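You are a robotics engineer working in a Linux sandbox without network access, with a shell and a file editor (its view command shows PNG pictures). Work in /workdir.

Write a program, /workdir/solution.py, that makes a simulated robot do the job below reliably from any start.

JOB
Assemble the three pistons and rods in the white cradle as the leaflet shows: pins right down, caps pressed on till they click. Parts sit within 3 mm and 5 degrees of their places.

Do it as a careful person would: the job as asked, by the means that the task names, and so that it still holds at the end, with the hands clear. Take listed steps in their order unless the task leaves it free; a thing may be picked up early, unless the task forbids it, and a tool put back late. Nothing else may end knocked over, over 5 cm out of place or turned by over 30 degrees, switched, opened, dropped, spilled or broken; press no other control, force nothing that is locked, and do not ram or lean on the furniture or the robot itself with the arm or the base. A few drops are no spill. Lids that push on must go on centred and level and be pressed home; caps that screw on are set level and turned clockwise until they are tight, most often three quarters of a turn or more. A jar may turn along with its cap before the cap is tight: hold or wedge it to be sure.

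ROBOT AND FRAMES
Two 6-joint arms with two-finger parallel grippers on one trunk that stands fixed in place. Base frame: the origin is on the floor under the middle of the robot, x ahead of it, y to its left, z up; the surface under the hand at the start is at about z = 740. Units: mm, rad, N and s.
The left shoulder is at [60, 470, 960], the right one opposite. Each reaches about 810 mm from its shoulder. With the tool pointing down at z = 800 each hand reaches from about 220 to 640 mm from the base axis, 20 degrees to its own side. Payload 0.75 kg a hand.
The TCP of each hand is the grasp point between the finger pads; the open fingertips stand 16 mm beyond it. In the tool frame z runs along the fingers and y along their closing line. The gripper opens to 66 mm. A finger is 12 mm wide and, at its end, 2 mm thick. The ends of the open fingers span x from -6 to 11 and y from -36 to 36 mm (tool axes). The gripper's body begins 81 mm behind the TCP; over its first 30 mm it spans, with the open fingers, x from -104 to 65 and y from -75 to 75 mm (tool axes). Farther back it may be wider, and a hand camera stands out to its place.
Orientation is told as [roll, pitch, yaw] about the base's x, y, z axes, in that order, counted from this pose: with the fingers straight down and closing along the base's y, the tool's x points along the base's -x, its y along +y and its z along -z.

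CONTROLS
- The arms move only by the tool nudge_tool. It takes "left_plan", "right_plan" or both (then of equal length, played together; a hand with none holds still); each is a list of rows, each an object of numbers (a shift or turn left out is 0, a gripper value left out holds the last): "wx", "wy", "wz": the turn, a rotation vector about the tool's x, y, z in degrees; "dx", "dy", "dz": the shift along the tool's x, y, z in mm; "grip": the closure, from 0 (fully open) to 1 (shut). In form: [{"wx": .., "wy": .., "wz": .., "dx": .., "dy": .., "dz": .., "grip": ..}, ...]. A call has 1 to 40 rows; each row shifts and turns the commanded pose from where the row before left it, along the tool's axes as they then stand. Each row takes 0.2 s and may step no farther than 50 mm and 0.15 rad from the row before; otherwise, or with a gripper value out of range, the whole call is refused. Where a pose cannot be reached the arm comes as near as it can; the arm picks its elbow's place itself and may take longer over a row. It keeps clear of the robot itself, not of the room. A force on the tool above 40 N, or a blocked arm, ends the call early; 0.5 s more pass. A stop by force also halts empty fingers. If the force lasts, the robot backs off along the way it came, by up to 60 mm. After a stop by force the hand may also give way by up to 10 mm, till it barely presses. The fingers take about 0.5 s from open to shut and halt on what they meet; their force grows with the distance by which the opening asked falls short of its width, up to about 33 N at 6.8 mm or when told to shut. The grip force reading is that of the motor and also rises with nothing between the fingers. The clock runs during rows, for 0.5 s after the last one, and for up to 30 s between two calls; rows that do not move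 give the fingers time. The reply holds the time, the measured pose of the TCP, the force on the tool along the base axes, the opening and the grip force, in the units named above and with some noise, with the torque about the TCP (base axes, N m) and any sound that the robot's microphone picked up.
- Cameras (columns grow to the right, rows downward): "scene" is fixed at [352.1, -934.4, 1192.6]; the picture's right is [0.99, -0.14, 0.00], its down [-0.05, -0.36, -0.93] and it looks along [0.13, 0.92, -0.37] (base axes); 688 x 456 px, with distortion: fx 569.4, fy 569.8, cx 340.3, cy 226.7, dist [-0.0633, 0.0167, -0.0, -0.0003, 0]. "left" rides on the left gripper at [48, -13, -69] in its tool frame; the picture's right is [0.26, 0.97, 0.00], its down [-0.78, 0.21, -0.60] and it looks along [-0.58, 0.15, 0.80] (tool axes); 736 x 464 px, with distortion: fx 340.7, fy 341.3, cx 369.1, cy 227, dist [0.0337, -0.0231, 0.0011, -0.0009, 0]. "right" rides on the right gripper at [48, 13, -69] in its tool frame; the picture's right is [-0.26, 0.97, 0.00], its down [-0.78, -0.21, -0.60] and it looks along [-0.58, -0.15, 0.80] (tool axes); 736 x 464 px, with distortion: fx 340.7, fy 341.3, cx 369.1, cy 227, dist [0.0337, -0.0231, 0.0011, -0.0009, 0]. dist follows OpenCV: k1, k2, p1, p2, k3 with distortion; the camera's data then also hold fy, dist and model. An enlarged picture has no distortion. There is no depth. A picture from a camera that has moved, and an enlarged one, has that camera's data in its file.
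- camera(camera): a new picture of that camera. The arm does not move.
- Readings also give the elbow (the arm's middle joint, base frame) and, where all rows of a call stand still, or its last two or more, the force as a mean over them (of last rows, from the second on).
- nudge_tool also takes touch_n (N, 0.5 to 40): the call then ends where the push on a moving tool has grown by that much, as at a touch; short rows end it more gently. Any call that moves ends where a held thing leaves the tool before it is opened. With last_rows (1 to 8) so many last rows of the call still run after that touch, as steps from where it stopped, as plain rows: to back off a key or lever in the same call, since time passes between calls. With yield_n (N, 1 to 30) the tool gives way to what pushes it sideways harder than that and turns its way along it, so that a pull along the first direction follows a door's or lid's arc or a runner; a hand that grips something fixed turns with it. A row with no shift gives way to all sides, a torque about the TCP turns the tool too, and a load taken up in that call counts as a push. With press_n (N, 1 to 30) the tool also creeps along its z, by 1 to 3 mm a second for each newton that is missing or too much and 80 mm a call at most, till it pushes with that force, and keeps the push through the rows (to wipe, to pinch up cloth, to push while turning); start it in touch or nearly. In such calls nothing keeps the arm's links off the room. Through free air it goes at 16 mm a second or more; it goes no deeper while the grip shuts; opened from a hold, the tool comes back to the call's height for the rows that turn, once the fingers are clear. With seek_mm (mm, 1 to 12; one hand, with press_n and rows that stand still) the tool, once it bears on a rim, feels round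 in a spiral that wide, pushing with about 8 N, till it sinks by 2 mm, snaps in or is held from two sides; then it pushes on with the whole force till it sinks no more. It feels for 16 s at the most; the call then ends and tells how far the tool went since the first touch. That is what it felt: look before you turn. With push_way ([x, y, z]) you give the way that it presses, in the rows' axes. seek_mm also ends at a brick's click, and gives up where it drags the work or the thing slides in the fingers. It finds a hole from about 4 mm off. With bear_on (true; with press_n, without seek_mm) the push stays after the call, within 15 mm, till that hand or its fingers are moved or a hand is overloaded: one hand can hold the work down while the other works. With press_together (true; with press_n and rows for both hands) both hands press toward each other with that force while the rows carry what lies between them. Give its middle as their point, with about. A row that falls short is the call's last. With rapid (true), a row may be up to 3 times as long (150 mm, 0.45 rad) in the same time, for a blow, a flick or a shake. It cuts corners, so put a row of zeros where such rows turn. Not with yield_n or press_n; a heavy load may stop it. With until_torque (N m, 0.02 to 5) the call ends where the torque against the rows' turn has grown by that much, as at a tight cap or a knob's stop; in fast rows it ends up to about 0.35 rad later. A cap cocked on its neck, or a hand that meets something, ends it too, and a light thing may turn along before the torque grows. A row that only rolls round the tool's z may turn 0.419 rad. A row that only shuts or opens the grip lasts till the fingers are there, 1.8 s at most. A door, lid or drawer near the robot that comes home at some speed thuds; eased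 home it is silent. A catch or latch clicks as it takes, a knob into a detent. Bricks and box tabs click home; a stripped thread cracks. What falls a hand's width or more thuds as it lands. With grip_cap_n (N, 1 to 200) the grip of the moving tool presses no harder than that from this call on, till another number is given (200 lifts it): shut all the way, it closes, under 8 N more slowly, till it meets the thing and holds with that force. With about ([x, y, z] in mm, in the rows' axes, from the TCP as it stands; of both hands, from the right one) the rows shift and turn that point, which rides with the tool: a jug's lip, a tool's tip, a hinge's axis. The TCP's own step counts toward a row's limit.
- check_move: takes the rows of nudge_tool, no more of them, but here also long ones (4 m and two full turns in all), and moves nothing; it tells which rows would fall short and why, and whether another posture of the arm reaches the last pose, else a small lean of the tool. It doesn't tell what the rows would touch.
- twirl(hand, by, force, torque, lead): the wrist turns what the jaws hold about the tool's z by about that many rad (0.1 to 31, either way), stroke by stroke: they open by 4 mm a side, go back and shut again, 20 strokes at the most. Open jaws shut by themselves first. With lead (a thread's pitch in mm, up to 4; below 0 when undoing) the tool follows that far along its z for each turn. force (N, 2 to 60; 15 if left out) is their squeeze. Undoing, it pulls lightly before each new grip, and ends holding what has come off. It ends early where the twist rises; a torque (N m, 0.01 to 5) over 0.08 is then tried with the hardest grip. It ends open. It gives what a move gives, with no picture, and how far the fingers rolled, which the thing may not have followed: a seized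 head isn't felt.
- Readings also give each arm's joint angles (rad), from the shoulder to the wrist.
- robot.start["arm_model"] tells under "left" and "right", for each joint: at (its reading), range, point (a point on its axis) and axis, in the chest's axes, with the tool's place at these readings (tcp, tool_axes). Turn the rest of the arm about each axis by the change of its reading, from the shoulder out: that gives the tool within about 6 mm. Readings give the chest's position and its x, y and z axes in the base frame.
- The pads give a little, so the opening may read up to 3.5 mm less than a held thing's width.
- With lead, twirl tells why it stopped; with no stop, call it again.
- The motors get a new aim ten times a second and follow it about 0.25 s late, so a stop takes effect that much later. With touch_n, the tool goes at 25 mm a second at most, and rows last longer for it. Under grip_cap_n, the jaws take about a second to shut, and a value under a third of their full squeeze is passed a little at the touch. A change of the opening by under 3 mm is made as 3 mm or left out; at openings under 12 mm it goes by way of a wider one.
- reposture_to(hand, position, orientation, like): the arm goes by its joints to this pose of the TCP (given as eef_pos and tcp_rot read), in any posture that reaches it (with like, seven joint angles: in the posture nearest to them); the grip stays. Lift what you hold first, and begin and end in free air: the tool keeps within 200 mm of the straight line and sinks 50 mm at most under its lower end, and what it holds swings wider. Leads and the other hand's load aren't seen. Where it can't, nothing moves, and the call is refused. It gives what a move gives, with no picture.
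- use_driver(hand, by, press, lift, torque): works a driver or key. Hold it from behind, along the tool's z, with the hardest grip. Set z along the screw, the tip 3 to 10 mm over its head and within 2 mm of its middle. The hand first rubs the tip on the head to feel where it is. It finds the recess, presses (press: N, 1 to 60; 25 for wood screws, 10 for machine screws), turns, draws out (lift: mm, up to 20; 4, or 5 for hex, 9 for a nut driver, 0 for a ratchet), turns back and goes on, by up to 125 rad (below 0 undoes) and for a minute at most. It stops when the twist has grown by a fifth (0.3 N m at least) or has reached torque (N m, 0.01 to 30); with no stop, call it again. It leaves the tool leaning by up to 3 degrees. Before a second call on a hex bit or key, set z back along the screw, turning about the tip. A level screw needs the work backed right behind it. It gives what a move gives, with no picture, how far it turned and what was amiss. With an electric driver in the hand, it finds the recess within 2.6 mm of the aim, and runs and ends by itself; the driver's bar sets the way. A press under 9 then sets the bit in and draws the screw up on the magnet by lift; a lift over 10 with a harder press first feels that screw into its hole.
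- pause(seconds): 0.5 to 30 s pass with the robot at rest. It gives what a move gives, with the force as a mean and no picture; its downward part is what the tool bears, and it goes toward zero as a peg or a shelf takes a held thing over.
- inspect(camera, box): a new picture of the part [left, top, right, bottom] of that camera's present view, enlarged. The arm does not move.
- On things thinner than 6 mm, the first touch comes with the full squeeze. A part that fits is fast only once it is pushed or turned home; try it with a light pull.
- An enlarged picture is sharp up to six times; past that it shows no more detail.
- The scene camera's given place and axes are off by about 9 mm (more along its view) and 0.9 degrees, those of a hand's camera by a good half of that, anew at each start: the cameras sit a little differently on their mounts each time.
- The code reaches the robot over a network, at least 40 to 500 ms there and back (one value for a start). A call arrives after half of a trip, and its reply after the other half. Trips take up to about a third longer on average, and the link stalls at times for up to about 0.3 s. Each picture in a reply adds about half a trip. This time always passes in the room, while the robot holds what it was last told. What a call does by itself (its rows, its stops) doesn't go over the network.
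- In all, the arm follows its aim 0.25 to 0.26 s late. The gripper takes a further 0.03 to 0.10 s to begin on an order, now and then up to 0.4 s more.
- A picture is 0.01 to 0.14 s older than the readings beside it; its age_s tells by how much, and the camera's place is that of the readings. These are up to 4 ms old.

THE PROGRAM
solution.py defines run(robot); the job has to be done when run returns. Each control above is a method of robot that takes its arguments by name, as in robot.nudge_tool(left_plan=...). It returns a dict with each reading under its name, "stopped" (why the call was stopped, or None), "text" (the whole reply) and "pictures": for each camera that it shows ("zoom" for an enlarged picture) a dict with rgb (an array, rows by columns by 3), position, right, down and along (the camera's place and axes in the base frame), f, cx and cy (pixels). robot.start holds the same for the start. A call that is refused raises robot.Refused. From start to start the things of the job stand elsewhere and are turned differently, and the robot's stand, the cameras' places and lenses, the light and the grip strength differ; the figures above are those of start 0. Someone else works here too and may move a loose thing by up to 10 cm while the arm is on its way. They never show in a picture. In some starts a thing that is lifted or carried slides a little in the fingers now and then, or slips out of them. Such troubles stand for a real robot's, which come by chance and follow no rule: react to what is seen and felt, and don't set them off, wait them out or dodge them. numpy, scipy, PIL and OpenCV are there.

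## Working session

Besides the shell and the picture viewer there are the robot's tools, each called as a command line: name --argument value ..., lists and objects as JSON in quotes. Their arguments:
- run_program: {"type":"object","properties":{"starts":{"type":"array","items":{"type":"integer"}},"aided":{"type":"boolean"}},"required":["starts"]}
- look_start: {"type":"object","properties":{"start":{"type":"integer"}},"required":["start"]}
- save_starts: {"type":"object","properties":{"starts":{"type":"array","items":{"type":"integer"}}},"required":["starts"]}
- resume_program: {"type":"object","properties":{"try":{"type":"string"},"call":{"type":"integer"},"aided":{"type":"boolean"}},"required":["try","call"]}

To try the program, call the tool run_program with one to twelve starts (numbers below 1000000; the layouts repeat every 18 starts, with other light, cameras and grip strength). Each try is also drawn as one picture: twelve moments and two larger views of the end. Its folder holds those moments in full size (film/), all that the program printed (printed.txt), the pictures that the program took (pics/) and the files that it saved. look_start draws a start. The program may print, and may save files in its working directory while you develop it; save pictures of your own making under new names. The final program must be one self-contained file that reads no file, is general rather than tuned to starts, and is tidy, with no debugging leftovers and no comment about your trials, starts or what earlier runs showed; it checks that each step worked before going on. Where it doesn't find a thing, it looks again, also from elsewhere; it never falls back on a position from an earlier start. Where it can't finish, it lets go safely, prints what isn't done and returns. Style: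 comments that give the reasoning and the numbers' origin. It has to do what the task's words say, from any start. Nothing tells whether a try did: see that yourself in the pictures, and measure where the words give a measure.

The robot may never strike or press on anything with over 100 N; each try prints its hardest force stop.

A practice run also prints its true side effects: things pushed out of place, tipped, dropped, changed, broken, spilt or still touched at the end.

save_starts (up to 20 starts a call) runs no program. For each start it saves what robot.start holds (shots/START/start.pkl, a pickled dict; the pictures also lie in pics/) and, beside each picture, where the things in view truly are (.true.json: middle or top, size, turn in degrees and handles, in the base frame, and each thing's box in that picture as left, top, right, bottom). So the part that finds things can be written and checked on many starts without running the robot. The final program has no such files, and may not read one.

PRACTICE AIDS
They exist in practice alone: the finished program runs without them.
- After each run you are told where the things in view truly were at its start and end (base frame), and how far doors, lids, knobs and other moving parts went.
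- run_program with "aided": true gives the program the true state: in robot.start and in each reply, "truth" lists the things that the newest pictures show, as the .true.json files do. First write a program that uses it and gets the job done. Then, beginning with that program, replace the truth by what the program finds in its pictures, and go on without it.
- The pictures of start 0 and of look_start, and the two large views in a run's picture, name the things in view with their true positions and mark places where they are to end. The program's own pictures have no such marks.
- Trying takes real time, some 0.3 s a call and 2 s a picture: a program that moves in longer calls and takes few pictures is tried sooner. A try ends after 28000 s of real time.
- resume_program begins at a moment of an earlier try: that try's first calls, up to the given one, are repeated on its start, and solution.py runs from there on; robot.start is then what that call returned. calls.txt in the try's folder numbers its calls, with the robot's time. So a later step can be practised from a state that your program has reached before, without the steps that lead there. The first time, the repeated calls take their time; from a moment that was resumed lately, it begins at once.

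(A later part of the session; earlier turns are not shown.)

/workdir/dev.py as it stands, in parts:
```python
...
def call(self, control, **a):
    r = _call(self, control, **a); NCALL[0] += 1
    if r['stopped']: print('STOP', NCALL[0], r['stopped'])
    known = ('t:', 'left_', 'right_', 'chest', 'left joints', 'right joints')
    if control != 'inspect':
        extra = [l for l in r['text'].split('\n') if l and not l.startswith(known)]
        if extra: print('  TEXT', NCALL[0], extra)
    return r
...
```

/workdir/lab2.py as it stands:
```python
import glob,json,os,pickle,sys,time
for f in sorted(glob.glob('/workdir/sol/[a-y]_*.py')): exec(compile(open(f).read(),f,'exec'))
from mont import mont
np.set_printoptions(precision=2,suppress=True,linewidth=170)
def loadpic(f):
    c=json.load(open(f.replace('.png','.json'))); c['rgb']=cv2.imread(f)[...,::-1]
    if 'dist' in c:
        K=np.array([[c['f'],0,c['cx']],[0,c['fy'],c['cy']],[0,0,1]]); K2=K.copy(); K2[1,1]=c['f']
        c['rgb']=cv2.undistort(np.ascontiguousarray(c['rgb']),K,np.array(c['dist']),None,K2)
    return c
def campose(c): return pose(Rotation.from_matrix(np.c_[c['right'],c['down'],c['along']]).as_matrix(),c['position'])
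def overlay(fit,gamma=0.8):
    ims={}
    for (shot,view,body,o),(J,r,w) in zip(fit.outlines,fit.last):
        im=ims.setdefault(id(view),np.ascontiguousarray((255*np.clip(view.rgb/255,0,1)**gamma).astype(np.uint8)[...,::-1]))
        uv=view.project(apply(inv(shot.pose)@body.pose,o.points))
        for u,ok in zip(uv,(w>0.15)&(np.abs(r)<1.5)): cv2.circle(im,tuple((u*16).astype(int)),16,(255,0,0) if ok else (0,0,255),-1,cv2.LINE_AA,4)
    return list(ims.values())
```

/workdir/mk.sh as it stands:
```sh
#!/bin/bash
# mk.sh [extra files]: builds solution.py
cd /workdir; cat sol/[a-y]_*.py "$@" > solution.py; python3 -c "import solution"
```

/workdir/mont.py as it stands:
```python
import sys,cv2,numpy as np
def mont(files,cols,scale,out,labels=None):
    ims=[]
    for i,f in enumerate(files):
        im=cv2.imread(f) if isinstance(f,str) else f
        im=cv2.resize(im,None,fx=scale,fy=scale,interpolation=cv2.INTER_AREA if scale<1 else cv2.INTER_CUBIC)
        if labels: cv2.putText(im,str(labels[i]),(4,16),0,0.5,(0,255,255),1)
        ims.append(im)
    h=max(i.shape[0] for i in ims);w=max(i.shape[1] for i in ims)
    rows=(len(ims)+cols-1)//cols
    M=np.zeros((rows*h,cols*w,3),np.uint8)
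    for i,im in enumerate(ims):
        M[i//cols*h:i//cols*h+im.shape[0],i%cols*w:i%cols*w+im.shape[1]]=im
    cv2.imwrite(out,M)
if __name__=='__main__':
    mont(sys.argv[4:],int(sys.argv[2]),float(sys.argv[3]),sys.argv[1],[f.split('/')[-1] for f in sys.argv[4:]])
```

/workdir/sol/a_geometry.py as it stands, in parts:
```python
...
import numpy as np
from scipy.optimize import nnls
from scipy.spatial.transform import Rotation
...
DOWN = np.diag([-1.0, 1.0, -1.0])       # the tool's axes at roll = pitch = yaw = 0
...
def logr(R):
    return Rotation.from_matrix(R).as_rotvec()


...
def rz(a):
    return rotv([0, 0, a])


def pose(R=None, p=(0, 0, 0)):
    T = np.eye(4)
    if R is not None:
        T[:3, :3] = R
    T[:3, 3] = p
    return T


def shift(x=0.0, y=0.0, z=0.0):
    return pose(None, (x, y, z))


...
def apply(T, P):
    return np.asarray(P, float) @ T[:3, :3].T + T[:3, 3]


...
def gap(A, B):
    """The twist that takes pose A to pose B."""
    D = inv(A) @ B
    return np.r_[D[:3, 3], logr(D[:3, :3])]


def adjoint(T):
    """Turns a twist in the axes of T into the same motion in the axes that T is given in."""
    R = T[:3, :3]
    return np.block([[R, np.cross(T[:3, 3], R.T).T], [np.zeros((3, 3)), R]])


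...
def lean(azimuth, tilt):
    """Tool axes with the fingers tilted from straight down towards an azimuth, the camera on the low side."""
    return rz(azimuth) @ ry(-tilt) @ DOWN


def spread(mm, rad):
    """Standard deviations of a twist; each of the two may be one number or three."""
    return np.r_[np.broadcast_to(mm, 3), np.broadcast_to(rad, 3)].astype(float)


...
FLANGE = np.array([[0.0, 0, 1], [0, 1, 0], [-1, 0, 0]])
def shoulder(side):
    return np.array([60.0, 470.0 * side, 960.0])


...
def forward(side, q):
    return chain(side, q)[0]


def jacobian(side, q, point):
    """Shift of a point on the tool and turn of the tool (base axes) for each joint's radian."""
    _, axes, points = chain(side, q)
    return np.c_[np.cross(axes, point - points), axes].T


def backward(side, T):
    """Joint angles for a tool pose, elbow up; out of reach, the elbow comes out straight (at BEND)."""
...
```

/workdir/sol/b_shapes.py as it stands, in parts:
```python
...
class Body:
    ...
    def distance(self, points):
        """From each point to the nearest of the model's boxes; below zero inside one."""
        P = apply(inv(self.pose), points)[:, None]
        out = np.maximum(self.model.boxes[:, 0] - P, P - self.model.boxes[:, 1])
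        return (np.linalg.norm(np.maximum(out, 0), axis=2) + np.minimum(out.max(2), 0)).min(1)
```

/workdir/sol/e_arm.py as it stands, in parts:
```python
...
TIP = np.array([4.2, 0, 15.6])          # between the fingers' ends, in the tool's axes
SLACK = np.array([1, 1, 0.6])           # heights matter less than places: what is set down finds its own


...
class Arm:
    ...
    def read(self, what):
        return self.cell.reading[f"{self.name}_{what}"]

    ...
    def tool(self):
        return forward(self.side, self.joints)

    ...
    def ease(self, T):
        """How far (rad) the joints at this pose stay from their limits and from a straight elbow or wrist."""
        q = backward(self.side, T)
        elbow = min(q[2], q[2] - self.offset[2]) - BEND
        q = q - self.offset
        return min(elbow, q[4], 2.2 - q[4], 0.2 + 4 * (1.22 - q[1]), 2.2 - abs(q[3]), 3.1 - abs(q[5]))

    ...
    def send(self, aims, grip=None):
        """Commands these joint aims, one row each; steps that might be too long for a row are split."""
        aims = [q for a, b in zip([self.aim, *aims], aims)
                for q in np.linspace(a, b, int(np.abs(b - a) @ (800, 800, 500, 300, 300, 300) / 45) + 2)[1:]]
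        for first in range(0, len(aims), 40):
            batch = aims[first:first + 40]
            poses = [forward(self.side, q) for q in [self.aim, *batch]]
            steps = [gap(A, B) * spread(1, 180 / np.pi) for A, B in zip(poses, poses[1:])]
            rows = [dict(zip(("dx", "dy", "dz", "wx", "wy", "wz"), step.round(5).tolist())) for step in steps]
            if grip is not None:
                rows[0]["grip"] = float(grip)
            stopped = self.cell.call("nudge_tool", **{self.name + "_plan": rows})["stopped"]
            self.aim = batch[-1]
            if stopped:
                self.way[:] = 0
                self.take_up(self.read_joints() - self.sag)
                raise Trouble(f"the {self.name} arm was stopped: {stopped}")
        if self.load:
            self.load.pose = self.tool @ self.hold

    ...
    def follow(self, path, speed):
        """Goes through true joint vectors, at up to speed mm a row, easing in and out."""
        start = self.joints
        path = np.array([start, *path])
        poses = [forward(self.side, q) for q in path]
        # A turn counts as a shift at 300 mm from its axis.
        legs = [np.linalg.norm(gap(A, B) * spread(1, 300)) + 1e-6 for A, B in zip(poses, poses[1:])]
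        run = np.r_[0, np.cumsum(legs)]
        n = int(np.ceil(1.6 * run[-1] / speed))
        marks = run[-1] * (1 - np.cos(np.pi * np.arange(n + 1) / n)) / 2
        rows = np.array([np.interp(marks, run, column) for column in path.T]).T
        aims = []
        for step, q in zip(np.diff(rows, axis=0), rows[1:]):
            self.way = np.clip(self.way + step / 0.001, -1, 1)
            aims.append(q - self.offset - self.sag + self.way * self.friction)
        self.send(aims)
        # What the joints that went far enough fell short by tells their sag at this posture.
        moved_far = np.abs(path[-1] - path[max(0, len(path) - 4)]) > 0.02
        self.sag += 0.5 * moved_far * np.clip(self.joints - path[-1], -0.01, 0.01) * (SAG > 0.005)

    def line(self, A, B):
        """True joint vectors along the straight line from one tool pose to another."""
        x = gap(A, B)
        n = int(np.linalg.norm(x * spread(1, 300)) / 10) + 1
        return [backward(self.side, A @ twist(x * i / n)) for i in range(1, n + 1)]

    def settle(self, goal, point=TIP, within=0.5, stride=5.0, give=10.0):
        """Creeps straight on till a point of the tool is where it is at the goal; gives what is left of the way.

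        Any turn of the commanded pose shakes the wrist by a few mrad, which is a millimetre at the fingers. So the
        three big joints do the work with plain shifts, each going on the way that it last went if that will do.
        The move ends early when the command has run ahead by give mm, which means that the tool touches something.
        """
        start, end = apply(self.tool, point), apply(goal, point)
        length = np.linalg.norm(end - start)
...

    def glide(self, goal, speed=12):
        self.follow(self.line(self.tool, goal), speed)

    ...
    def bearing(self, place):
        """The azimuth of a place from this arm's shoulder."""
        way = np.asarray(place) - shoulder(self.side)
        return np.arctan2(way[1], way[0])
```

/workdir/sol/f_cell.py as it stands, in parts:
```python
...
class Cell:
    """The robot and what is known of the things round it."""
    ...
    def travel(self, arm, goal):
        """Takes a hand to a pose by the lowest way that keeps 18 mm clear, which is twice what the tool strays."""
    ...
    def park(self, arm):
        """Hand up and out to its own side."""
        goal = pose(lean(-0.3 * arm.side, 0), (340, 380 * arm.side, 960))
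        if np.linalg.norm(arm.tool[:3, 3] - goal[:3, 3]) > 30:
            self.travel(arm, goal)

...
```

```bash
cd /workdir
python3 - <<'E'
s=open('sol/e_arm.py').read()
a=s.index('    def settle('); b=s.index('    def glide(')
s=s[:a]+'''    def settle(self, goal, point=TIP, within=0.6, stride=5.0, give=10.0):
        """Creeps straight on till a point of the tool is where it is at the goal; gives what is left of the way.

        The three big joints have up to 20 mm of play at the fingers, so they go on the way that they last went
        wherever the wrist can make up the rest by turning a degree or so. The move ends early when the command
        has run ahead by give mm, which means that the tool touches something.
        """
        start, end = apply(self.tool, point), apply(goal, point)
        length = np.linalg.norm(end - start)
        forth, ahead = (end - start) / max(length, 1e-6), 0.0
        for _ in range(int(1.5 * length / stride) + 9):
            here, turn = apply(self.tool, point), logr(goal[:3, :3] @ self.tool[:3, :3].T)
            miss = end - here
            if (np.linalg.norm(miss * WEIGHTS[:3]) < within and np.linalg.norm(turn) < 0.025) or ahead > give:
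                break
            miss -= forth * max(0, miss @ forth - stride)
            J = jacobian(self.side, self.joints, here)
            A, b = np.r_[WEIGHTS[:, None] * J, 12 * np.eye(6)], np.r_[WEIGHTS * np.r_[miss, turn], np.zeros(6)]
            free, onward = lsq_linear(A, b), (np.arange(6) < 3) * np.sign(self.way)
            tied = lsq_linear(A, b, (np.where(onward > 0, 0, -np.inf), np.where(onward < 0, 0, np.inf)), "bvls")
            step = 0.8 * (tied.x if tied.cost < free.cost + 0.5 else free.x)
            step *= np.abs(step) * np.maximum(np.linalg.norm(J[:3], axis=0), 40) > 0.15
            way = np.where(step == 0, self.way, np.sign(step))
            self.send([self.aim + step + 0.75 * self.friction * (way - self.way)])
            ahead = max(0.0, ahead + (J[:3] @ step + here - apply(self.tool, point)) @ forth)
            self.way = way
            if TRACE is not None:
                TRACE.append((tied.cost < free.cost + 0.5, end - apply(self.tool, point), (step * 1000).round(), round(ahead, 1)))
        return end - apply(self.tool, point)

'''+s[b:]
s=s.replace('''SLACK = np.array([1, 1, 0.6])           # heights matter less than places: what is set down finds its own
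''','''# Weights of an error in place (mm) and turn (rad). Heights matter least, as what is set down finds its own.
WEIGHTS = np.array([1, 1, 0.5, 50, 50, 50])
''')
open('sol/e_arm.py','w').write(s)
s=open('sol/a_geometry.py').read()
s=s.replace("import nnls","import lsq_linear")
open('sol/a_geometry.py','w').write(s)
E
cat > exp.py <<'E'
def run(robot):
    global TRACE
    cell=Cell(robot); arm=cell.arms[1]; cell.park(cell.arms[0]); rng=np.random.default_rng(1)
    log=open('log.txt','w'); res=[]; np.set_printoptions(precision=1)
    for i in range(14):
        while True:
            p=np.array([rng.uniform(480,650),rng.uniform(-120,20),rng.uniform(830,850)])
            T=pose(lean(rng.uniform(-.1,.7),rng.uniform(.5,1.0)),p)@shift(*-TIP)
            if 0.25<arm.ease(T)<0.7: break
        cell.travel(arm,shift(z=25)@T); arm.glide(T); e0=apply(T,TIP)-apply(arm.tool,TIP)
        TRACE=[]; left=arm.settle(T,within=0.5)
        print(i,'ease %.2f'%arm.ease(T),'first',e0,'left',left,len(TRACE),'ang',gap(T,arm.tool)[3:]*57.3,end='')
        print(i,e0,file=log)
        for t in TRACE: print('   ',*t,file=log)
        G=shift(z=-20)@T
        if i%2==0 and arm.ease(shift(25)@T)>0.22: G=shift(25)@T
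        TRACE=[]; left=arm.settle(G,within=0.5); off=np.array([t[1] for t in TRACE]); k=2 if G[0,3]==T[0,3] else 0
        print(' | creep',k,'left',left,len(TRACE),'side',np.abs(np.delete(off,k,1)).max(0),'ang',gap(T,arm.tool)[3:]*57.3)
        print('  creep',file=log)
        for t in TRACE: print('   ',*t,file=log)
E
./mk.sh dev.py exp.py
```

```text
(no output)
```

run_program --starts '[0]'

```text
start 0: the program ran to its end; ended at 320 s after 301 calls; force stops 0; side effects: none; picture: runs/019_start0/film.png
truly, at the start (base frame, mm): piston middle [571.0, 422.0, 779.0], turned -83.0 degrees; connecting rod middle [641.0, -169.0, 748.0], turned -83.0 degrees; gudgeon pin middle [445.0, 344.0, 763.0], turned -83.0 degrees; piston middle [582.0, 332.0, 779.0], turned -83.0 degrees; connecting rod middle [696.0, -252.0, 748.0], turned -97.0 degrees; gudgeon pin middle [451.0, 296.0, 763.0], turned -83.0 degrees; piston middle [593.0, 243.0, 779.0], turned -83.0 degrees; connecting rod middle [640.0, -374.0, 748.0], turned -62.0 degrees; gudgeon pin middle [457.0, 249.0, 763.0], turned -83.0 degrees; big-end cap middle [388.0, -166.0, 748.0], turned -94.0 degrees; big-end cap middle [579.0, -249.0, 748.0], turned -90.0 degrees; big-end cap middle [518.0, -374.0, 748.0], turned -107.0 degrees
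truly, at the end (base frame, mm): piston middle [571.0, 422.0, 779.0], turned -83.0 degrees; connecting rod middle [641.0, -169.0, 748.0], turned -83.0 degrees; gudgeon pin middle [445.0, 344.0, 763.0], turned -83.0 degrees; piston middle [582.0, 332.0, 779.0], turned -83.0 degrees; connecting rod middle [696.0, -252.0, 748.0], turned -97.0 degrees; gudgeon pin middle [451.0, 296.0, 763.0], turned -83.0 degrees; piston middle [593.0, 243.0, 779.0], turned -83.0 degrees; connecting rod middle [640.0, -374.0, 748.0], turned -62.0 degrees; gudgeon pin middle [457.0, 249.0, 763.0], turned -83.0 degrees; big-end cap middle [388.0, -166.0, 748.0], turned -94.0 degrees; big-end cap middle [579.0, -249.0, 748.0], turned -90.0 degrees; big-end cap middle [518.0, -374.0, 748.0], turned -107.0 degrees; leaflet middle [811.0, 43.0, 873.0], turned -81.0 degrees
0 ease 0.64 first [-0.1  0.8  2.3] left [ 1.7  1.8 -0. ] 9 ang [ 0.2  0.7 -0.1] | creep 0 left [ 0.2 -0.2 -0.3] 11 side [2. 2.] ang [-0.1  0.2  0.3]
1 ease 0.46 first [2.4 0.5 1.5] left [-0.8  0.2 -0.3] 9 ang [0.3 0.3 0.1] | creep 2 left [ 1.5 -0.3 -0.5] 15 side [1.6 2.2] ang [-0.   0.2 -0. ]
2 ease 0.67 first [ 0.9 -0.1  0.9] left [0.5 0.5 1.4] 9 ang [-0.1  0.3  0.1] | creep 0 left [-0.   0.2  0.3] 11 side [1.5 3.4] ang [-0.3  0.   0.2]
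3 ease 0.58 first [0.3 0.3 1.4] left [ 0.1 -0.4 -0.2] 6 ang [-0.1 -0.2 -0.4] | creep 2 left [-0.2 -0.2  0.2] 10 side [1.8 3.3] ang [0.  0.  0.2]
4 ease 0.61 first [3.3 0.5 2.2] left [ 0.3 -0.4 -0.1] 2 ang [-0.2 -0.4 -0.1] | creep 0 left [-0.3 -0.3 -0.2] 11 side [0.8 1.2] ang [-0.2  0.1  0.2]
5 ease 0.40 first [3.  0.1 4.5] left [0.  0.3 0.8] 6 ang [0.1 0.8 0.1] | creep 2 left [-0.1  0.2 -1.8] 14 side [2.1 1.6] ang [-0.3  1.1 -0. ]
6 ease 0.41 first [1.2 1.2 0.3] left [ 0.   0.1 -0.2] 6 ang [ 0.1 -0.2 -0.1] | creep 0 left [-0.8 -0.6 -2.2] 16 side [1.5 3.2] ang [-0.2  0.5  0.4]
7 ease 0.56 first [0.4 0.7 0.7] left [ 0.  -0.1 -0.8] 6 ang [ 0.4 -0.4 -0.7] | creep 2 left [-0.3 -0.1 -0.7] 13 side [1.7 2.9] ang [ 0.1 -0.2 -0.2]
8 ease 0.28 first [ 1.1 -0.2  3.3] left [ 0.2 -0.2 -0.1] 8 ang [-0.7  0.1 -0.3] | creep 0 left [-0.2 -0.2  0.8] 14 side [1.  2.2] ang [-0.2 -0.3 -0.3]
9 ease 0.62 first [-0.1 -0.6 -0.5] left [-0.4 -0.  -0.3] 3 ang [-0.1 -0.5 -0.1] | creep 2 left [ 0.2  0.1 -0.6] 5 side [1.2 1.2] ang [ 0.1 -0.1  0.2]
10 ease 0.70 first [0.5 0.1 0.9] left [0.9 0.4 0.7] 9 ang [ 0.2  0.4 -0.1] | creep 0 left [-0.7  1.  -0.1] 16 side [1.8 3.5] ang [-0.2  0.4 -0.1]
11 ease 0.46 first [-0.4 -2.   0.5] left [-1.2  0.8  0.8] 9 ang [ 0.  -0.2 -0.1] | creep 2 left [ 0.1  0.2 -0.8] 13 side [2.6 1.7] ang [ 0.2 -0.1  0. ]
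12 ease 0.31 first [-0.4  0.3  4.1] left [-0.   0.6  0.1] 10 ang [-0.  -0.5  0.2] | creep 0 left [0.  0.1 0.3] 14 side [1.9 3.7] ang [-0.1 -0.2 -0.3]
13 ease 0.51 first [-1.1 -0.8 -2.5] left [-0.1 -0.2  1.8] 9 ang [ 0.1 -0.1 -0.1] | creep 2 left [ 0.   0.2 -0.4] 6 side [1.1 1.2] ang [ 0.1  0.  -0.3]
```

```bash
cd /workdir && head -90 $(ls -d runs/*|tail -1)/log.txt
```

```text
0 [-0.1  0.8  2.3]
    True [0.6 0.8 5.3] [ 0.  0.  0.  3. -4.  0.] 3.6
    False [0.6 0.  1.3] [ 0. -5. -1. -0.  1.  0.] 3.5
    True [-0.4  1.   0.5] [ 0. -1. -1. -4.  0. -0.] 4.1
    True [-0.7  0.4 -0.2] [ 1.  0. -1.  0. -0. -0.] 3.8
    True [ 0.8  0.4 -0.3] [ 0.  0.  0.  5.  0. -4.] 3.8
    True [-0.  -1.9 -1.7] [ 0.  0.  0. -2. -3. -0.] 2.1
    True [-1.7 -0.  -1.8] [ 0.  0.  0. -7.  7.  9.] 1.5
    True [ 0.6 -1.  -0.5] [ 0.  0.  0.  8.  6. -4.] 1.5
    True [ 1.7  1.8 -0. ] [ 0.  0.  0. -6.  2.  0.] 2.5
  creep
    False [23.3  0.5 -1.1] [ -5.   8. -11.   4.  -8.  -6.] 0.5
    True [18.4  0.7  1.4] [ -5.  13. -21.   3.   6.  -5.] 0.0
    True [15.6  0.8 -0.2] [ -4.  11. -25.   3.  10.  -5.] 1.1
    True [12.   2.   0.2] [ -5.  17. -32.   9.  15.  -9.] 1.6
    True [ 8.4  0.4 -0.9] [ -4.  19. -37.   8.  15. -13.] 1.8
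    True [3.7 1.5 0.1] [ -5.  19. -34.   8.  14. -15.] 1.1
    True [ 1.4 -0.2  1.3] [ -2.  19. -37.   3.  17.  -0.] 1.7
    True [ 0.7 -0.4  0.9] [ -2.   6. -17.   3.  13.  -0.] 2.0
    True [-1.1 -0.2 -0.6] [ -1.   4. -12.   2.  11.  -0.] 0.7
    True [-0.7 -0.8  2. ] [ 0.  1. -3.  4.  7. -4.] 0.2
    True [ 0.2 -0.2 -0.3] [ 0.  0. -8.  0. 14. -5.] 0.6
1 [2.4 0.5 1.5]
    True [1.1 2.3 5.9] [-2.  0.  0. -2. -8.  0.] 3.6
    False [-1.5  1.5 -0.4] [  1.  -1. -11.   0.   5.  -0.] 1.5
    True [-1.1 -0.3 -2.5] [ 1.  0.  0.  4.  0. -0.] 0.0
    True [-0.4 -1.2 -3.1] [ 0.  0.  0.  4.  5. -6.] 0.0
    False [ 0.3 -0.7  2.6] [-0.  3.  0. -1.  3.  0.] 2.0
    True [ 0.5 -0.6  3.4] [ 0.  0. -7. -3.  9.  4.] 3.7
    True [1.  1.1 2.6] [ 0.  0. -9. -2. 10.  0.] 5.7
    True [-2.2 -1.4 -3.6] [ 1.  0. -5. -3. -1.  0.] 1.3
    True [-0.8  0.2 -0.3] [ 1.  3.  0.  2.  8. -0.] 1.4
  creep
    True [ -0.6   0.6 -18.8] [ 0.  6.  0.  0. -4.  0.] 2.4
    True [ -1.6  -1.1 -19.5] [ 0.  6.  0.  1. -6.  0.] 7.0
    True [  1.1   1.3 -10.7] [ 0.  5.  0.  0.  3. -0.] 2.1
    True [-1.3 -0.5 -6.1] [  0.   8.   0.  -3. -13.   0.] 1.5
    True [-0.   1.1 -3.3] [0. 6. 0. 2. 0. 0.] 2.5
    True [-0.7 -1.2 -0.3] [ 0.  5.  0.  0. -7.  4.] 2.1
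    True [-0.4 -0.3  2. ] [ 1.  0.  0. -3.  5.  5.] 0.1
    True [0.6 2.2 2.5] [ 1.  0. -5. -1.  7.  5.] 0.0
    True [ 0.3 -0.9 -3.3] [ 0.  0. -5.  4. -4. -0.] 3.9
    True [ 0.2 -1.3 -2.2] [ 0.  4.  0. -4. -2. -0.] 5.4
    True [-0.9 -1.1  0.1] [ 0.  3.  0. -4.  0. -0.] 4.8
    True [ 0.7 -0.5  4.5] [ 0.  0. -1.  1.  6. -4.] 0.4
    False [1.  0.5 1.3] [ -1. -18.  26.  -2. -19.   0.] 0.0
    True [ 1.3 -0.1 -0.7] [ -2.  -9.  17.   1. -19.   0.] 0.9
    True [ 1.5 -0.3 -0.5] [-2. -0.  3.  1. -7.  7.] 1.2
2 [ 0.9 -0.1  0.9]
    True [0.4 0.8 3.7] [ 0.  0.  0. -4. -3.  4.] 2.5
    False [0.3 0.8 2.4] [ 0. -3. -2.  0.  2. -0.] 3.9
    True [ 1.  -2.7  0.9] [ 0. -2.  0.  2. -2. -0.] 5.0
    True [0.8 0.1 1.3] [  0.  -2.   0. -14.   6.   5.] 6.1
    True [0.5 0.3 0.8] [ 0. -1. -0. -2. -2.  0.] 6.5
    True [0.4 0.4 0.6] [ 0. -0. -1. -0. -1.  0.] 6.8
    True [-2.6 -1.1 -5. ] [ 0.  0. -1.  0. -1.  0.] 1.4
    False [ 0.4 -0.6 -2.5] [-2.  2.  4. 16.  5. -9.] 0.9
    True [0.5 0.5 1.4] [-1.  3.  0. -0. -2. -0.] 2.5
  creep
    True [22.4  1.5  1. ] [ -4.   3.   0.  -1. -20.  -0.] 0.8
    False [20.   0.7  3.4] [ -3.  18. -35.   5.  17.  -8.] 2.4
    True [16.6  0.6  0.2] [ -4.  13. -33.   8.  19.  -7.] 2.8
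    True [12.3  0.3  0.7] [ -4.  18. -33.   6.  15. -13.] 2.4
    True [8.5 1.5 0.2] [ -5.  17. -33.   9.  15. -12.] 2.6
    True [ 4.7 -1.3 -0.2] [ -3.  20. -39.   7.  16. -11.] 2.6
    True [ 0.6  1.2 -0.4] [ -6.  14. -27.   9.  12. -13.] 2.2
    True [-1.   0.9  0.1] [  0.  11. -22.   5.  16.  -0.] 1.1
    True [-0.2 -0.4  0.5] [ 0.  2. -5.  7.  6. -0.] 1.2
    True [-0.4 -0.4  0.5] [ 0.  0. -3. -0.  6. -0.] 0.8
    True [-0.   0.2  0.3] [ 0.  0. -3. -0.  6. -0.] 0.9
3 [0.3 0.3 1.4]
    True [0.3 0.3 1.7] [ 0.  0.  0. -0. -2.  0.] 0.6
    True [0.6 0.2 4.3] [ 0.  0.  0. -0. -3.  0.] 3.5
    False [0.2 1.2 3.4] [-0. -5. -1.  0.  2. -0.] 6.2
    True [-1.2 -1.  -2.1] [ 0. -4.  0.  4. -1. -5.] 3.0
    True [ 1.6 -1.4 -3.8] [-1.  0.  0.  5.  7. -7.] 0.7
    False [ 0.1 -0.4 -0.2] [ -0.   5.   1. -10.  -7.   9.] 1.2
  creep
    True [  1.8   2.1 -10.8] [-0.  6.  0. -1. -4.  7.] 0.0
    True [ -1.3  -0.9 -11.6] [  0.   7.   2.   0. -19.   0.] 4.8
    True [ 0.4  0.4 -5. ] [ 0.  3.  5. -0. -3. -0.] 2.2
    True [ 0.8  0.1 -0.9] [ -0.   5.   4.  -0. -12.  -0.] 2.1
    True [-0.9 -0.7 -1.9] [-0.  0.  4. -2. -8.  0.] 3.7
    True [-1.6 -0.1 -0.9] [ 0.  0.  4. -0. -1. -0.] 4.2
    True [-0.2  0.   2.2] [ 0.  0.  0.  5.  5. -5.] 1.8
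    False [1.3 3.3 3. ] [ 2. -3.  1. -8.  2. 10.] 0.0
    True [0.6 0.1 1.8] [  3.  -2.   0.  -4. -10.   5.] 0.0
    True [-0.2 -0.2  0.2] [ 0. -2.  0. -2. -1.  0.] 0.2
4 [3.3 0.5 2.2]
    True [0.8 0.6 3.6] [  0.   2.   0. -26.  -6.  22.] 1.7
```

```bash
cd /workdir && cat > exp.py <<'E'
def run(robot):
    cell=Cell(robot); arm=cell.arms[1]; cell.park(cell.arms[0])
    E=np.array([0.1,-0.3,0.5]); p=[450.,-200.,900.]; out=[]
    cell.travel(arm,pose(Rotation.from_euler('xyz',E).as_matrix()@DOWN,p))
    for ax in (2,1,0):
        for d in [-30]+list(range(36)):
            e=E.copy(); e[ax]+=d/1000
            cell.call('reposture_to',hand='right',position=p,orientation=e.tolist())
            out.append((ax,d,arm.read('tcp_rot'),arm.read('eef_pos'),arm.read('joint angles')))
    pickle.dump(out,open('settle.pkl','wb'))
    log=open('log.txt','w')
    for ax,d,r,q,j in out: print(ax,d,((r-E)*1000).round().astype(int),np.round(np.subtract(q,p),1),((np.delete(j,2)-np.delete(out[1][4],2))*1000).round().astype(int),file=log)
E
./mk.sh dev.py exp.py
```

```text
(no output)
```

run_program --starts '[0]'

```text
start 0: the program ran to its end; ended at 106 s after 116 calls; force stops 0; side effects: none; picture: runs/020_start0/film.png
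truly, at the start (base frame, mm): piston middle [571.0, 422.0, 779.0], turned -83.0 degrees; connecting rod middle [641.0, -169.0, 748.0], turned -83.0 degrees; gudgeon pin middle [445.0, 344.0, 763.0], turned -83.0 degrees; piston middle [582.0, 332.0, 779.0], turned -83.0 degrees; connecting rod middle [696.0, -252.0, 748.0], turned -97.0 degrees; gudgeon pin middle [451.0, 296.0, 763.0], turned -83.0 degrees; piston middle [593.0, 243.0, 779.0], turned -83.0 degrees; connecting rod middle [640.0, -374.0, 748.0], turned -62.0 degrees; gudgeon pin middle [457.0, 249.0, 763.0], turned -83.0 degrees; big-end cap middle [388.0, -166.0, 748.0], turned -94.0 degrees; big-end cap middle [579.0, -249.0, 748.0], turned -90.0 degrees; big-end cap middle [518.0, -374.0, 748.0], turned -107.0 degrees
truly, at the end (base frame, mm): piston middle [571.0, 422.0, 779.0], turned -83.0 degrees; connecting rod middle [641.0, -169.0, 748.0], turned -83.0 degrees; gudgeon pin middle [445.0, 344.0, 763.0], turned -83.0 degrees; piston middle [582.0, 332.0, 779.0], turned -83.0 degrees; connecting rod middle [696.0, -252.0, 748.0], turned -97.0 degrees; gudgeon pin middle [451.0, 296.0, 763.0], turned -83.0 degrees; piston middle [593.0, 243.0, 779.0], turned -83.0 degrees; connecting rod middle [640.0, -374.0, 748.0], turned -62.0 degrees; gudgeon pin middle [457.0, 249.0, 763.0], turned -83.0 degrees; big-end cap middle [388.0, -166.0, 748.0], turned -94.0 degrees; big-end cap middle [579.0, -249.0, 748.0], turned -90.0 degrees; big-end cap middle [518.0, -374.0, 748.0], turned -107.0 degrees; leaflet middle [811.0, 43.0, 873.0], turned -81.0 degrees
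```

```bash
cd /workdir && f=$(ls -d runs/*|tail -1)/log.txt; paste <(sed -n 1,37p $f) <(sed -n 38,74p $f) <(sed -n 75,111p $f) | expand -t 66
```

```text
2 -30 [ -1  12 -27] [-0.6 -2.8 -5.2] [ 0 -2  0 -7 -5 23]          1 -30 [-4  0 10] [ -1.6  -1.4 -10.8] [  1   2  18   7 -37 -23]    0 -30 [-28  24   1] [ -0.2  -4.1 -11.1] [  7  14  -5 -36  -2  24]
2 0 [-2 17 -6] [-2.1 -2.5 -5.8] [0 0 0 0 0 0]                     1 0 [-8 28  1] [ -4.8  -5.  -11. ] [ 0  2 12 -1 -5 -7]            0 0 [-8 26  4] [ -3.5  -0.3 -12.1] [ 7 14  0 -3 -5 -2]
2 1 [-2 19 -6] [-2.3 -2.5 -5.9] [ 0  0  0  0  0 -2]               1 1 [-8 28  3] [ -4.9  -5.1 -11. ] [ 0  2 12 -1 -3 -7]            0 1 [ 0 32  1] [ -4.5  -0.6 -12.3] [ 5 14  0  6  0 -7]
2 2 [-2 19 -6] [-2.3 -2.5 -5.9] [ 0  0  0  0  0 -2]               1 2 [-8 28  3] [ -4.9  -5.1 -11. ] [ 0  2 12 -1 -3 -7]            0 2 [ 0 32  1] [ -4.5  -0.6 -12.3] [ 5 14  0  6  0 -7]
2 3 [-2 19 -6] [-2.3 -2.5 -5.9] [ 0  0  0  0  0 -2]               1 3 [-8 29  3] [-4.7 -4.6 -9.8] [ 0  2  7 -1  2 -7]               0 3 [ 0 32  1] [ -4.5  -0.6 -12.3] [ 5 14  0  6  0 -7]
2 4 [-2 19 -6] [-2.3 -2.5 -5.9] [ 0  0  0  0  0 -2]               1 4 [-8 29  3] [-4.4 -4.4 -9.1] [ 0  2  5 -1  4 -7]               0 4 [ 0 32  1] [ -4.5  -0.6 -12.3] [ 5 14  0  6  0 -7]
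2 5 [-2 19 -6] [-2.3 -2.5 -5.9] [ 0  0  0  0  0 -2]               1 5 [-8 29  3] [-4.4 -4.3 -9.1] [ 0  2  5 -1  4 -7]               0 5 [ 0 32  1] [ -4.5  -0.6 -12.3] [ 5 14  0  6  0 -7]
2 6 [-2 19 -6] [-2.3 -2.5 -5.9] [ 0  0  0  0  0 -2]               1 6 [-8 29  3] [-4.4 -4.3 -9.1] [ 0  2  5 -1  4 -7]               0 6 [ 0 32  1] [ -4.5  -0.6 -12.3] [ 5 14  0  6  0 -7]
2 7 [-4 17 -4] [-1.8 -2.7 -5.9] [ 0  0  0 -1 -2 -2]               1 7 [-8 29  3] [-4.4 -4.3 -9.1] [ 0  2  5 -1  4 -7]               0 7 [ 0 32  1] [ -4.5  -0.6 -12.3] [ 5 14  0  6  0 -7]
2 8 [-4 17 -4] [-1.8 -2.7 -5.9] [ 0  0  0 -1 -2 -2]               1 8 [-8 29  3] [-4.4 -4.3 -9.1] [ 0  2  5 -1  4 -7]               0 8 [ 7 30  1] [ -4.6  -0.2 -12.2] [  3  14   0  18   0 -17]
2 9 [ 1 16 11] [-3.1 -1.  -5.7] [  0   0   0  13  -2 -26]         1 9 [-2 36 -1] [-5.1 -3.8 -9.2] [ 0  5  0  4 12 -7]               0 9 [ 8 31  1] [ -4.7  -0.4 -12.2] [  1  14   0  18   0 -17]
2 10 [-1 23 13] [-3.9 -2.  -7. ] [  0   2   0  11   4 -26]        1 10 [-2 36 -1] [-5.  -3.8 -9.1] [ 0  5  0  4 12 -7]              0 10 [ 8 31  1] [ -4.6  -0.5 -12.2] [  1  14   0  18   0 -19]
2 11 [-1 23 13] [-3.9 -2.  -7. ] [  0   2   0  11   4 -26]        1 11 [-2 36 -1] [-5.  -3.8 -9.1] [ 0  5  0  4 12 -7]              0 11 [ 8 31  1] [ -4.6  -0.5 -12.2] [  1  14   0  18   0 -19]
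2 12 [-1 23 13] [-3.9 -2.  -7. ] [  0   2   0  11   4 -26]        1 12 [-2 36 -1] [-5.  -3.8 -9.1] [ 0  5  0  4 12 -7]              0 12 [ 8 31  1] [ -4.6  -0.5 -12.2] [  1  14   0  18   0 -19]
2 13 [-1 23 13] [-3.9 -2.  -7. ] [  0   2   0  11   4 -26]        1 13 [-2 36 -1] [-5.  -3.8 -9.1] [ 0  5  0  4 12 -7]              0 13 [ 8 31  1] [ -4.6  -0.5 -12.2] [  1  14   0  18   0 -19]
2 14 [-1 23 13] [-3.9 -2.  -7. ] [  0   2   0  11   4 -26]        1 14 [-2 36 -1] [-5.  -3.8 -9.1] [ 0  5  0  4 12 -7]              0 14 [ 8 31  1] [ -4.6  -0.5 -12.2] [  1  14   0  18   0 -19]
2 15 [-1 23 13] [-3.9 -2.  -7. ] [  0   2   0  11   4 -26]        1 15 [-2 36 -1] [-5.  -3.8 -9.1] [ 0  5  0  4 12 -7]              0 15 [ 8 31  1] [ -4.6  -0.5 -12.2] [  1  14   0  18   0 -19]
2 16 [-1 23 13] [-3.9 -2.  -7. ] [  0   2   0  11   4 -26]        1 16 [-2 36 -1] [-5.  -3.8 -9.1] [ 0  5  0  4 12 -7]              0 16 [15 31  1] [ -4.2  -0.7 -12. ] [ -4  14   0  30   0 -31]
2 17 [ 2 17 13] [-3.3 -1.2 -6.6] [  0   2   0  13   0 -28]        1 17 [-2 36 -1] [-5.  -3.8 -9.1] [ 0  5  0  4 12 -7]              0 17 [15 31  1] [ -4.2  -0.7 -12. ] [ -4  14   0  30   0 -31]
2 18 [ 1 16 13] [-3.1 -1.  -6.6] [  0   2   0  13  -2 -28]        1 18 [-2 36 -1] [-5.  -3.8 -9.1] [ 0  5  0  4 12 -7]              0 18 [15 31  1] [ -4.2  -0.7 -12. ] [ -4  14   0  30   0 -31]
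2 19 [-1 15 17] [-3.  -1.2 -6.6] [  0   2   0  11  -2 -30]        1 19 [-1 47  1] [-5.2 -3.6 -8.9] [  0  10 -10   4  30  -7]        0 19 [15 31  1] [ -4.2  -0.7 -12. ] [ -4  14   0  30   0 -31]
2 20 [-2 15 17] [-2.9 -1.3 -6.6] [  0   2   0  11  -2 -31]        1 20 [-1 45  1] [-4.9 -3.4 -8.8] [  0  10 -10   4  28  -7]        0 20 [15 31  1] [ -4.2  -0.7 -12. ] [ -4  14   0  30   0 -31]
2 21 [-2 15 17] [-2.9 -1.3 -6.6] [  0   2   0  11  -2 -31]        1 21 [-1 45  1] [-4.9 -3.4 -8.8] [  0  10 -10   4  28  -7]        0 21 [15 31  1] [ -4.2  -0.7 -12. ] [ -4  14   0  30   0 -31]
2 22 [-2 15 17] [-2.9 -1.3 -6.6] [  0   2   0  11  -2 -31]        1 22 [-1 45  1] [-4.9 -3.4 -8.8] [  0  10 -10   4  28  -7]        0 22 [15 31  1] [ -4.2  -0.7 -12. ] [ -4  14   0  30   0 -31]
2 23 [-2 15 17] [-2.9 -1.3 -6.6] [  0   2   0  11  -2 -31]        1 23 [-1 45  1] [-4.9 -3.4 -8.8] [  0  10 -10   4  28  -7]        0 23 [15 31  1] [ -4.2  -0.7 -12. ] [ -4  14   0  30   0 -31]
2 24 [-2 15 17] [-2.9 -1.3 -6.6] [  0   2   0  11  -2 -31]        1 24 [-1 45  1] [-4.9 -3.4 -8.8] [  0  10 -10   4  28  -7]        0 24 [22 29  1] [ -4.7   0.2 -11.6] [ -4  14   0  42   0 -42]
2 25 [-2 15 17] [-2.9 -1.3 -6.6] [  0   2   0  11  -2 -31]        1 25 [-1 45  1] [-4.9 -3.4 -8.8] [  0  10 -10   4  28  -7]        0 25 [24 29  1] [ -4.6   0.  -11.6] [ -4  14   0  42   0 -42]
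2 26 [-2 24 25] [-4.2 -1.8 -7.4] [  0   2   0  13   7 -38]        1 26 [-1 45  1] [-4.9 -3.4 -8.8] [  0  10 -10   4  28  -7]        0 26 [24 29  1] [ -4.6   0.  -11.6] [ -4  14   0  42   0 -42]
2 27 [-2 24 25] [-4.2 -1.8 -7.4] [  0   2   0  13   7 -38]        1 27 [-7 50  4] [-4.6 -4.2 -8.7] [  0  12 -16  -3  37  -7]        0 27 [24 29  1] [ -4.6   0.  -11.6] [ -4  14   0  42   0 -42]
2 28 [-2 24 25] [-4.2 -1.8 -7.4] [  0   2   0  13   7 -38]        1 28 [-7 50  4] [-4.6 -4.2 -8.7] [  0  12 -16  -3  37  -7]        0 28 [24 29  1] [ -4.6   0.  -11.6] [ -4  14   0  42   0 -42]
2 29 [-2 24 25] [-4.2 -1.8 -7.4] [  0   2   0  13   7 -38]        1 29 [-7 50  4] [-4.6 -4.2 -8.7] [  0  12 -16  -3  37  -7]        0 29 [24 29  1] [ -4.6   0.  -11.6] [ -4  14   0  42   0 -42]
2 30 [ 0 19 32] [-3.9 -0.8 -7. ] [  0   2   0  18   2 -49]        1 30 [-7 50  4] [-4.6 -4.2 -8.7] [  0  12 -16  -3  37  -7]        0 30 [24 29  1] [ -4.6   0.  -11.6] [ -4  14   0  42   0 -42]
2 31 [ 0 19 32] [-3.9 -0.8 -7. ] [  0   2   0  18   2 -51]        1 31 [-2 56  3] [-5.6 -3.4 -8.6] [  0  14 -19   4  44  -7]        0 31 [24 29  1] [ -4.6   0.  -11.6] [ -4  14   0  42   0 -42]
2 32 [ 0 19 32] [-3.9 -0.8 -7. ] [  0   2   0  18   2 -51]        1 32 [-2 57  3] [-5.6 -3.3 -8.6] [  0  14 -19   4  46  -7]        0 32 [31 30  1] [ -4.3  -0.1 -11.3] [ -9  14   0  56   0 -54]
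2 33 [ 0 19 32] [-3.9 -0.8 -7. ] [  0   2   0  18   2 -51]        1 33 [-2 57  3] [-5.6 -3.3 -8.6] [  0  14 -19   4  46  -7]        0 33 [31 30  1] [ -4.3   0.  -11.3] [ -9  14   0  56   0 -54]
2 34 [ 0 19 32] [-3.9 -0.8 -7. ] [  0   2   0  18   2 -51]        1 34 [-2 57  3] [-5.6 -3.3 -8.6] [  0  14 -19   4  46  -7]        0 34 [31 30  1] [ -4.3   0.  -11.3] [ -9  14   0  56   0 -54]
2 35 [ 0 19 32] [-3.9 -0.8 -7. ] [  0   2   0  18   2 -51]        1 35 [-2 57  3] [-5.6 -3.3 -8.6] [  0  14 -19   4  46  -7]        0 35 [31 30  1] [ -4.3   0.  -11.3] [ -9  14   0  56   0 -54]
```

```bash
cd /workdir && cat > t18.py <<'E'
from lab2 import *
import warnings; warnings.simplefilter('ignore')
L=pickle.load(open('runs/020_start0/settle.pkl','rb')); E0=np.array([0.1,-0.3,0.5])
Rc=[];Rm=[];g=[]
for ax,d,r,p,j in L:
    if d<0: continue
    e=E0.copy(); e[ax]+=d/1000; Rc.append(Rotation.from_euler('xyz',e).as_matrix()@DOWN); Rm.append(Rotation.from_euler('xyz',r).as_matrix()@DOWN); g.append(ax)
L=pickle.load(open('runs/015_start0/settle.pkl','rb'))
for i,(a,_,_,r,_) in enumerate(L):
    Rc.append(forward(-1,a)[:3,:3]); Rm.append(Rotation.from_euler('xyz',r).as_matrix()@DOWN); g.append(5)
Rc=np.array(Rc);Rm=np.array(Rm);g=np.array(g)
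def err(Q):
    E=Rotation.from_matrix(Q@Rc.transpose(0,2,1)).as_rotvec()*1000
    for k in set(g): E[g==k]-=E[g==k].mean(0)
    return E
E=err(Rm)
def fl(x,bits):
    m,e=np.frexp(x); return np.ldexp(np.round(m*2**bits)/2**bits,e)
out=[]
seqs=[a+b+c for a in 'XYZ' for b in 'XYZ' for c in 'XYZ' if a!=b and b!=c]
posts={'I':np.eye(3),'D':DOWN,'F':FLANGE.T,'Dx':np.diag([1.,-1,-1])}
qs={('u',round(s,5)):(lambda x,s=s:np.round(x/s)*s) for s in list(np.arange(0.003,0.018,0.00025))+[1/128,1/127,1/256,1/64,np.pi/360,2*np.pi/1024,2*np.pi/800]}
qs.update({('f',b):(lambda x,b=b:fl(x,b)) for b in (7,8,9,10)})
for pn,B in posts.items():
    r=Rotation.from_matrix(Rc@B)
    for qn,Q in qs.items():
        C={o:Rotation.from_euler(o,Q(r.as_euler(o))) for o in seqs}
        C['q']=Rotation.from_quat(Q(r.as_quat())); C['v']=Rotation.from_rotvec(Q(r.as_rotvec())); M=Q(Rc@B); C['svd']=Rotation.from_matrix(M)
        for i in range(3):
            for j in range(3):
                if i==j: continue
                a=M[:,:,i]/np.linalg.norm(M[:,:,i],axis=1,keepdims=True); b=M[:,:,j]-a*(a*M[:,:,j]).sum(1,keepdims=True); b/=np.linalg.norm(b,axis=1,keepdims=True)
                N=np.zeros_like(M); N[:,:,i]=a; N[:,:,j]=b; k=3-i-j; N[:,:,k]=np.cross(N[:,:,(k+1)%3],N[:,:,(k+2)%3]); C[f'gs{i}{j}']=Rotation.from_matrix(N)
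        for k,c in C.items():
            v=err(c.as_matrix()@B.T); cc=lambda m:round(float((v[m]*E[m]).sum()/np.sqrt((v[m]**2).sum()*(E[m]**2).sum())),2)
            out.append((cc(g<5),[cc(g==k) for k in (2,1,0,5)],pn,qn,k))
for o in sorted(out,key=lambda o:-o[0])[:12]: print(o)
E
python3 t18.py
```

```text
(0.38, [0.52, -0.13, -0.04, 0.01], 'Dx', ('f', 8), 'ZYX')
(0.36, [0.47, 0.45, -0.04, -0.09], 'I', ('u', np.float64(0.01275)), 'gs01')
(0.36, [0.47, 0.45, -0.04, -0.09], 'D', ('u', np.float64(0.01275)), 'gs01')
(0.36, [0.47, 0.45, -0.04, -0.09], 'F', ('u', np.float64(0.01275)), 'gs21')
(0.36, [0.47, 0.45, -0.04, -0.09], 'Dx', ('u', np.float64(0.01275)), 'gs01')
(0.34, [0.41, 0.39, 0.43, 0.03], 'I', ('u', np.float64(0.01475)), 'ZXY')
(0.34, [0.51, 0.3, 0.27, 0.02], 'I', ('u', np.float64(0.01475)), 'gs01')
(0.34, [0.51, 0.3, 0.27, 0.02], 'D', ('u', np.float64(0.01475)), 'gs01')
(0.34, [0.51, 0.3, 0.27, 0.02], 'F', ('u', np.float64(0.01475)), 'gs21')
(0.34, [0.51, 0.3, 0.27, 0.02], 'Dx', ('u', np.float64(0.01475)), 'gs01')
(0.33, [0.41, 0.39, 0.33, 0.04], 'D', ('u', np.float64(0.01475)), 'ZXY')
(0.32, [0.41, 0.39, 0.32, 0.03], 'Dx', ('u', np.float64(0.01475)), 'ZXY')
```

```bash
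cd /workdir
python3 - <<'E'
s=open('sol/e_arm.py').read()
a=s.index('    def settle('); b=s.index('    def glide(')
s=s[:a]+'''    def creep(self, goal, point=TIP, within=0.5, stride=3.0, give=10.0):
        """Goes straight on, in short checked steps, till a point of the tool is at a place; gives what is left.

        The commanded turn takes effect in steps of about 8 mrad, which shake the fingers by a millimetre or two,
        so only shifts are used. The move ends early when the command has run ahead by give mm, which means that
        the tool touches something.
        """
        axes = rz(self.bearing(goal))       # outward, to the left, up
        whole = (goal - apply(self.tool, point)) @ axes
        steps, ahead = int(np.linalg.norm(whole) / stride) + 1, 0.0
        way = np.array([np.sign(whole[0]) if whole[0] < -3 else 1, -self.side * np.sign(self.way[0] + 1e-9),
                        np.sign(whole[2]) if whole[2] > 3 else -1])
        for n in range(1, steps + 7):
            here = apply(self.tool, point)
            miss = (goal - here) @ axes - whole * max(0, 1 - n / steps)
            # Shoulder and elbow have 20 and 6 mm of play at the fingers: turning them back does more harm than good.
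            due = (miss * way > within * np.array([0.8, 0.8, 1.6])) | (np.abs(miss) > (2.5, 1.8 * within, 4))
            if ahead > give or (n >= steps and not due.any()):
                break
            step = due * miss * (0.7 if n >= steps else 1.0)
            if step[1] * way[1] < 0:
                way[1], self.way[0] = -way[1], -np.sign(self.way[0] + 1e-9)
                step[1] += way[1] * 1.5 * self.friction[0] * np.linalg.norm(here - shoulder(self.side))
            self.send([backward(self.side, shift(*axes @ step) @ forward(self.side, self.aim))])
            ahead += (step - (apply(self.tool, point) - here) @ axes) @ whole / max(np.linalg.norm(whole), 1e-6)
            if TRACE is not None:
                TRACE.append((step, (goal - apply(self.tool, point)) @ axes, round(ahead, 1)))
        return goal - apply(self.tool, point)

    def descend(self, goal, point=TIP, within=0.5):
        """Comes down on a pose steeply from the near side, so that no joint has to turn back on the last stretch."""
        axes = rz(self.bearing(goal[:3, 3]))
        side = np.sign((self.tool[:3, 3] - goal[:3, 3]) @ axes[:, 1] + 1e-9)
        far, near = (shift(*axes @ (-r, t * side, z)) @ goal for r, t, z in ((8, 6, 18), (3, 2.5, 9)))
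        self.follow(self.line(self.tool, far) + self.line(far, near), 12)
        return self.creep(apply(goal, point), point, within)

'''+s[b:]
s=s.replace('''# Weights of an error in place (mm) and turn (rad). Heights matter least, as what is set down finds its own.
WEIGHTS = np.array([1, 1, 0.5, 50, 50, 50])
''','')
s=s.replace("@ (800, 800, 500, 300, 300, 300) / 45)","@ (800, 800, 500, 300, 300, 300) / 45)")
s=s.replace('''        aims = [q for a, b in zip([self.aim, *aims], aims)
                for q in np.linspace(a, b, int(np.abs(b - a) @ (800, 800, 500, 300, 300, 300) / 45) + 2)[1:]]
''','''        aims = [q for a, b in zip([self.aim, *aims], aims)
                for q in np.linspace(a, b, int(distance(*(forward(self.side, e) for e in (a, b))) / 40) + 2)[1:]]
''')
s=s.replace('''        # A turn counts as a shift at 300 mm from its axis.
        legs = [np.linalg.norm(gap(A, B) * spread(1, 300)) + 1e-6 for A, B in zip(poses, poses[1:])]''','''        legs = [distance(A, B) + 1e-6 for A, B in zip(poses, poses[1:])]''')
s=s.replace('''        x = gap(A, B)
        n = int(np.linalg.norm(x * spread(1, 300)) / 10) + 1''','''        x, n = gap(A, B), int(distance(A, B) / 10) + 1''')
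open('sol/e_arm.py','w').write(s)
s=open('sol/a_geometry.py').read()
s=s.replace("from scipy.optimize import lsq_linear\n","")
s=s.replace('''def adjoint(T):''','''def distance(A, B):
    """Between two poses; a turn counts as a shift at 300 mm from its axis."""
    return np.linalg.norm(gap(A, B) * spread(1, 300))


def adjoint(T):''')
open('sol/a_geometry.py','w').write(s)
E
cat > exp.py <<'E'
def run(robot):
    global TRACE
    cell=Cell(robot); arm=cell.arms[1]; cell.park(cell.arms[0]); rng=np.random.default_rng(1)
    log=open('log.txt','w'); res=[]; np.set_printoptions(precision=1)
    for i in range(16):
        while True:
            p=np.array([rng.uniform(480,650),rng.uniform(-120,20),rng.uniform(830,850)])
            T=pose(lean(rng.uniform(-.1,.7),rng.uniform(.5,1.0)),p)@shift(*-TIP)
            if 0.25<arm.ease(T)<0.7: break
        cell.travel(arm,shift(z=25)@T)
        TRACE=[]; left=arm.descend(T); B=rz(arm.bearing(p))
        print(i,'ease %.2f'%arm.ease(T),'left',left@B,len(TRACE),'ang',gap(T,arm.tool)[3:]*57.3,end='')
        print(i,file=log)
        for t in TRACE: print('   ',*t,file=log)
        G=shift(z=-6)@T
        if i%2==0 and arm.ease(shift(25)@T)>0.22: G=shift(25)@T
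        TRACE=[]; left=arm.creep(apply(G,TIP)); off=np.array([B@t[1] for t in TRACE]); k=2 if G[0,3]==T[0,3] else 0
        print(' | creep',k,'left',left@B,len(TRACE),'side',np.abs(np.delete(off,k,1)).max(0),'ang',gap(T,arm.tool)[3:]*57.3)
        print('  creep',file=log)
        for t in TRACE: print('   ',*t,file=log)
E
./mk.sh dev.py exp.py
```

```text
(no output)
```

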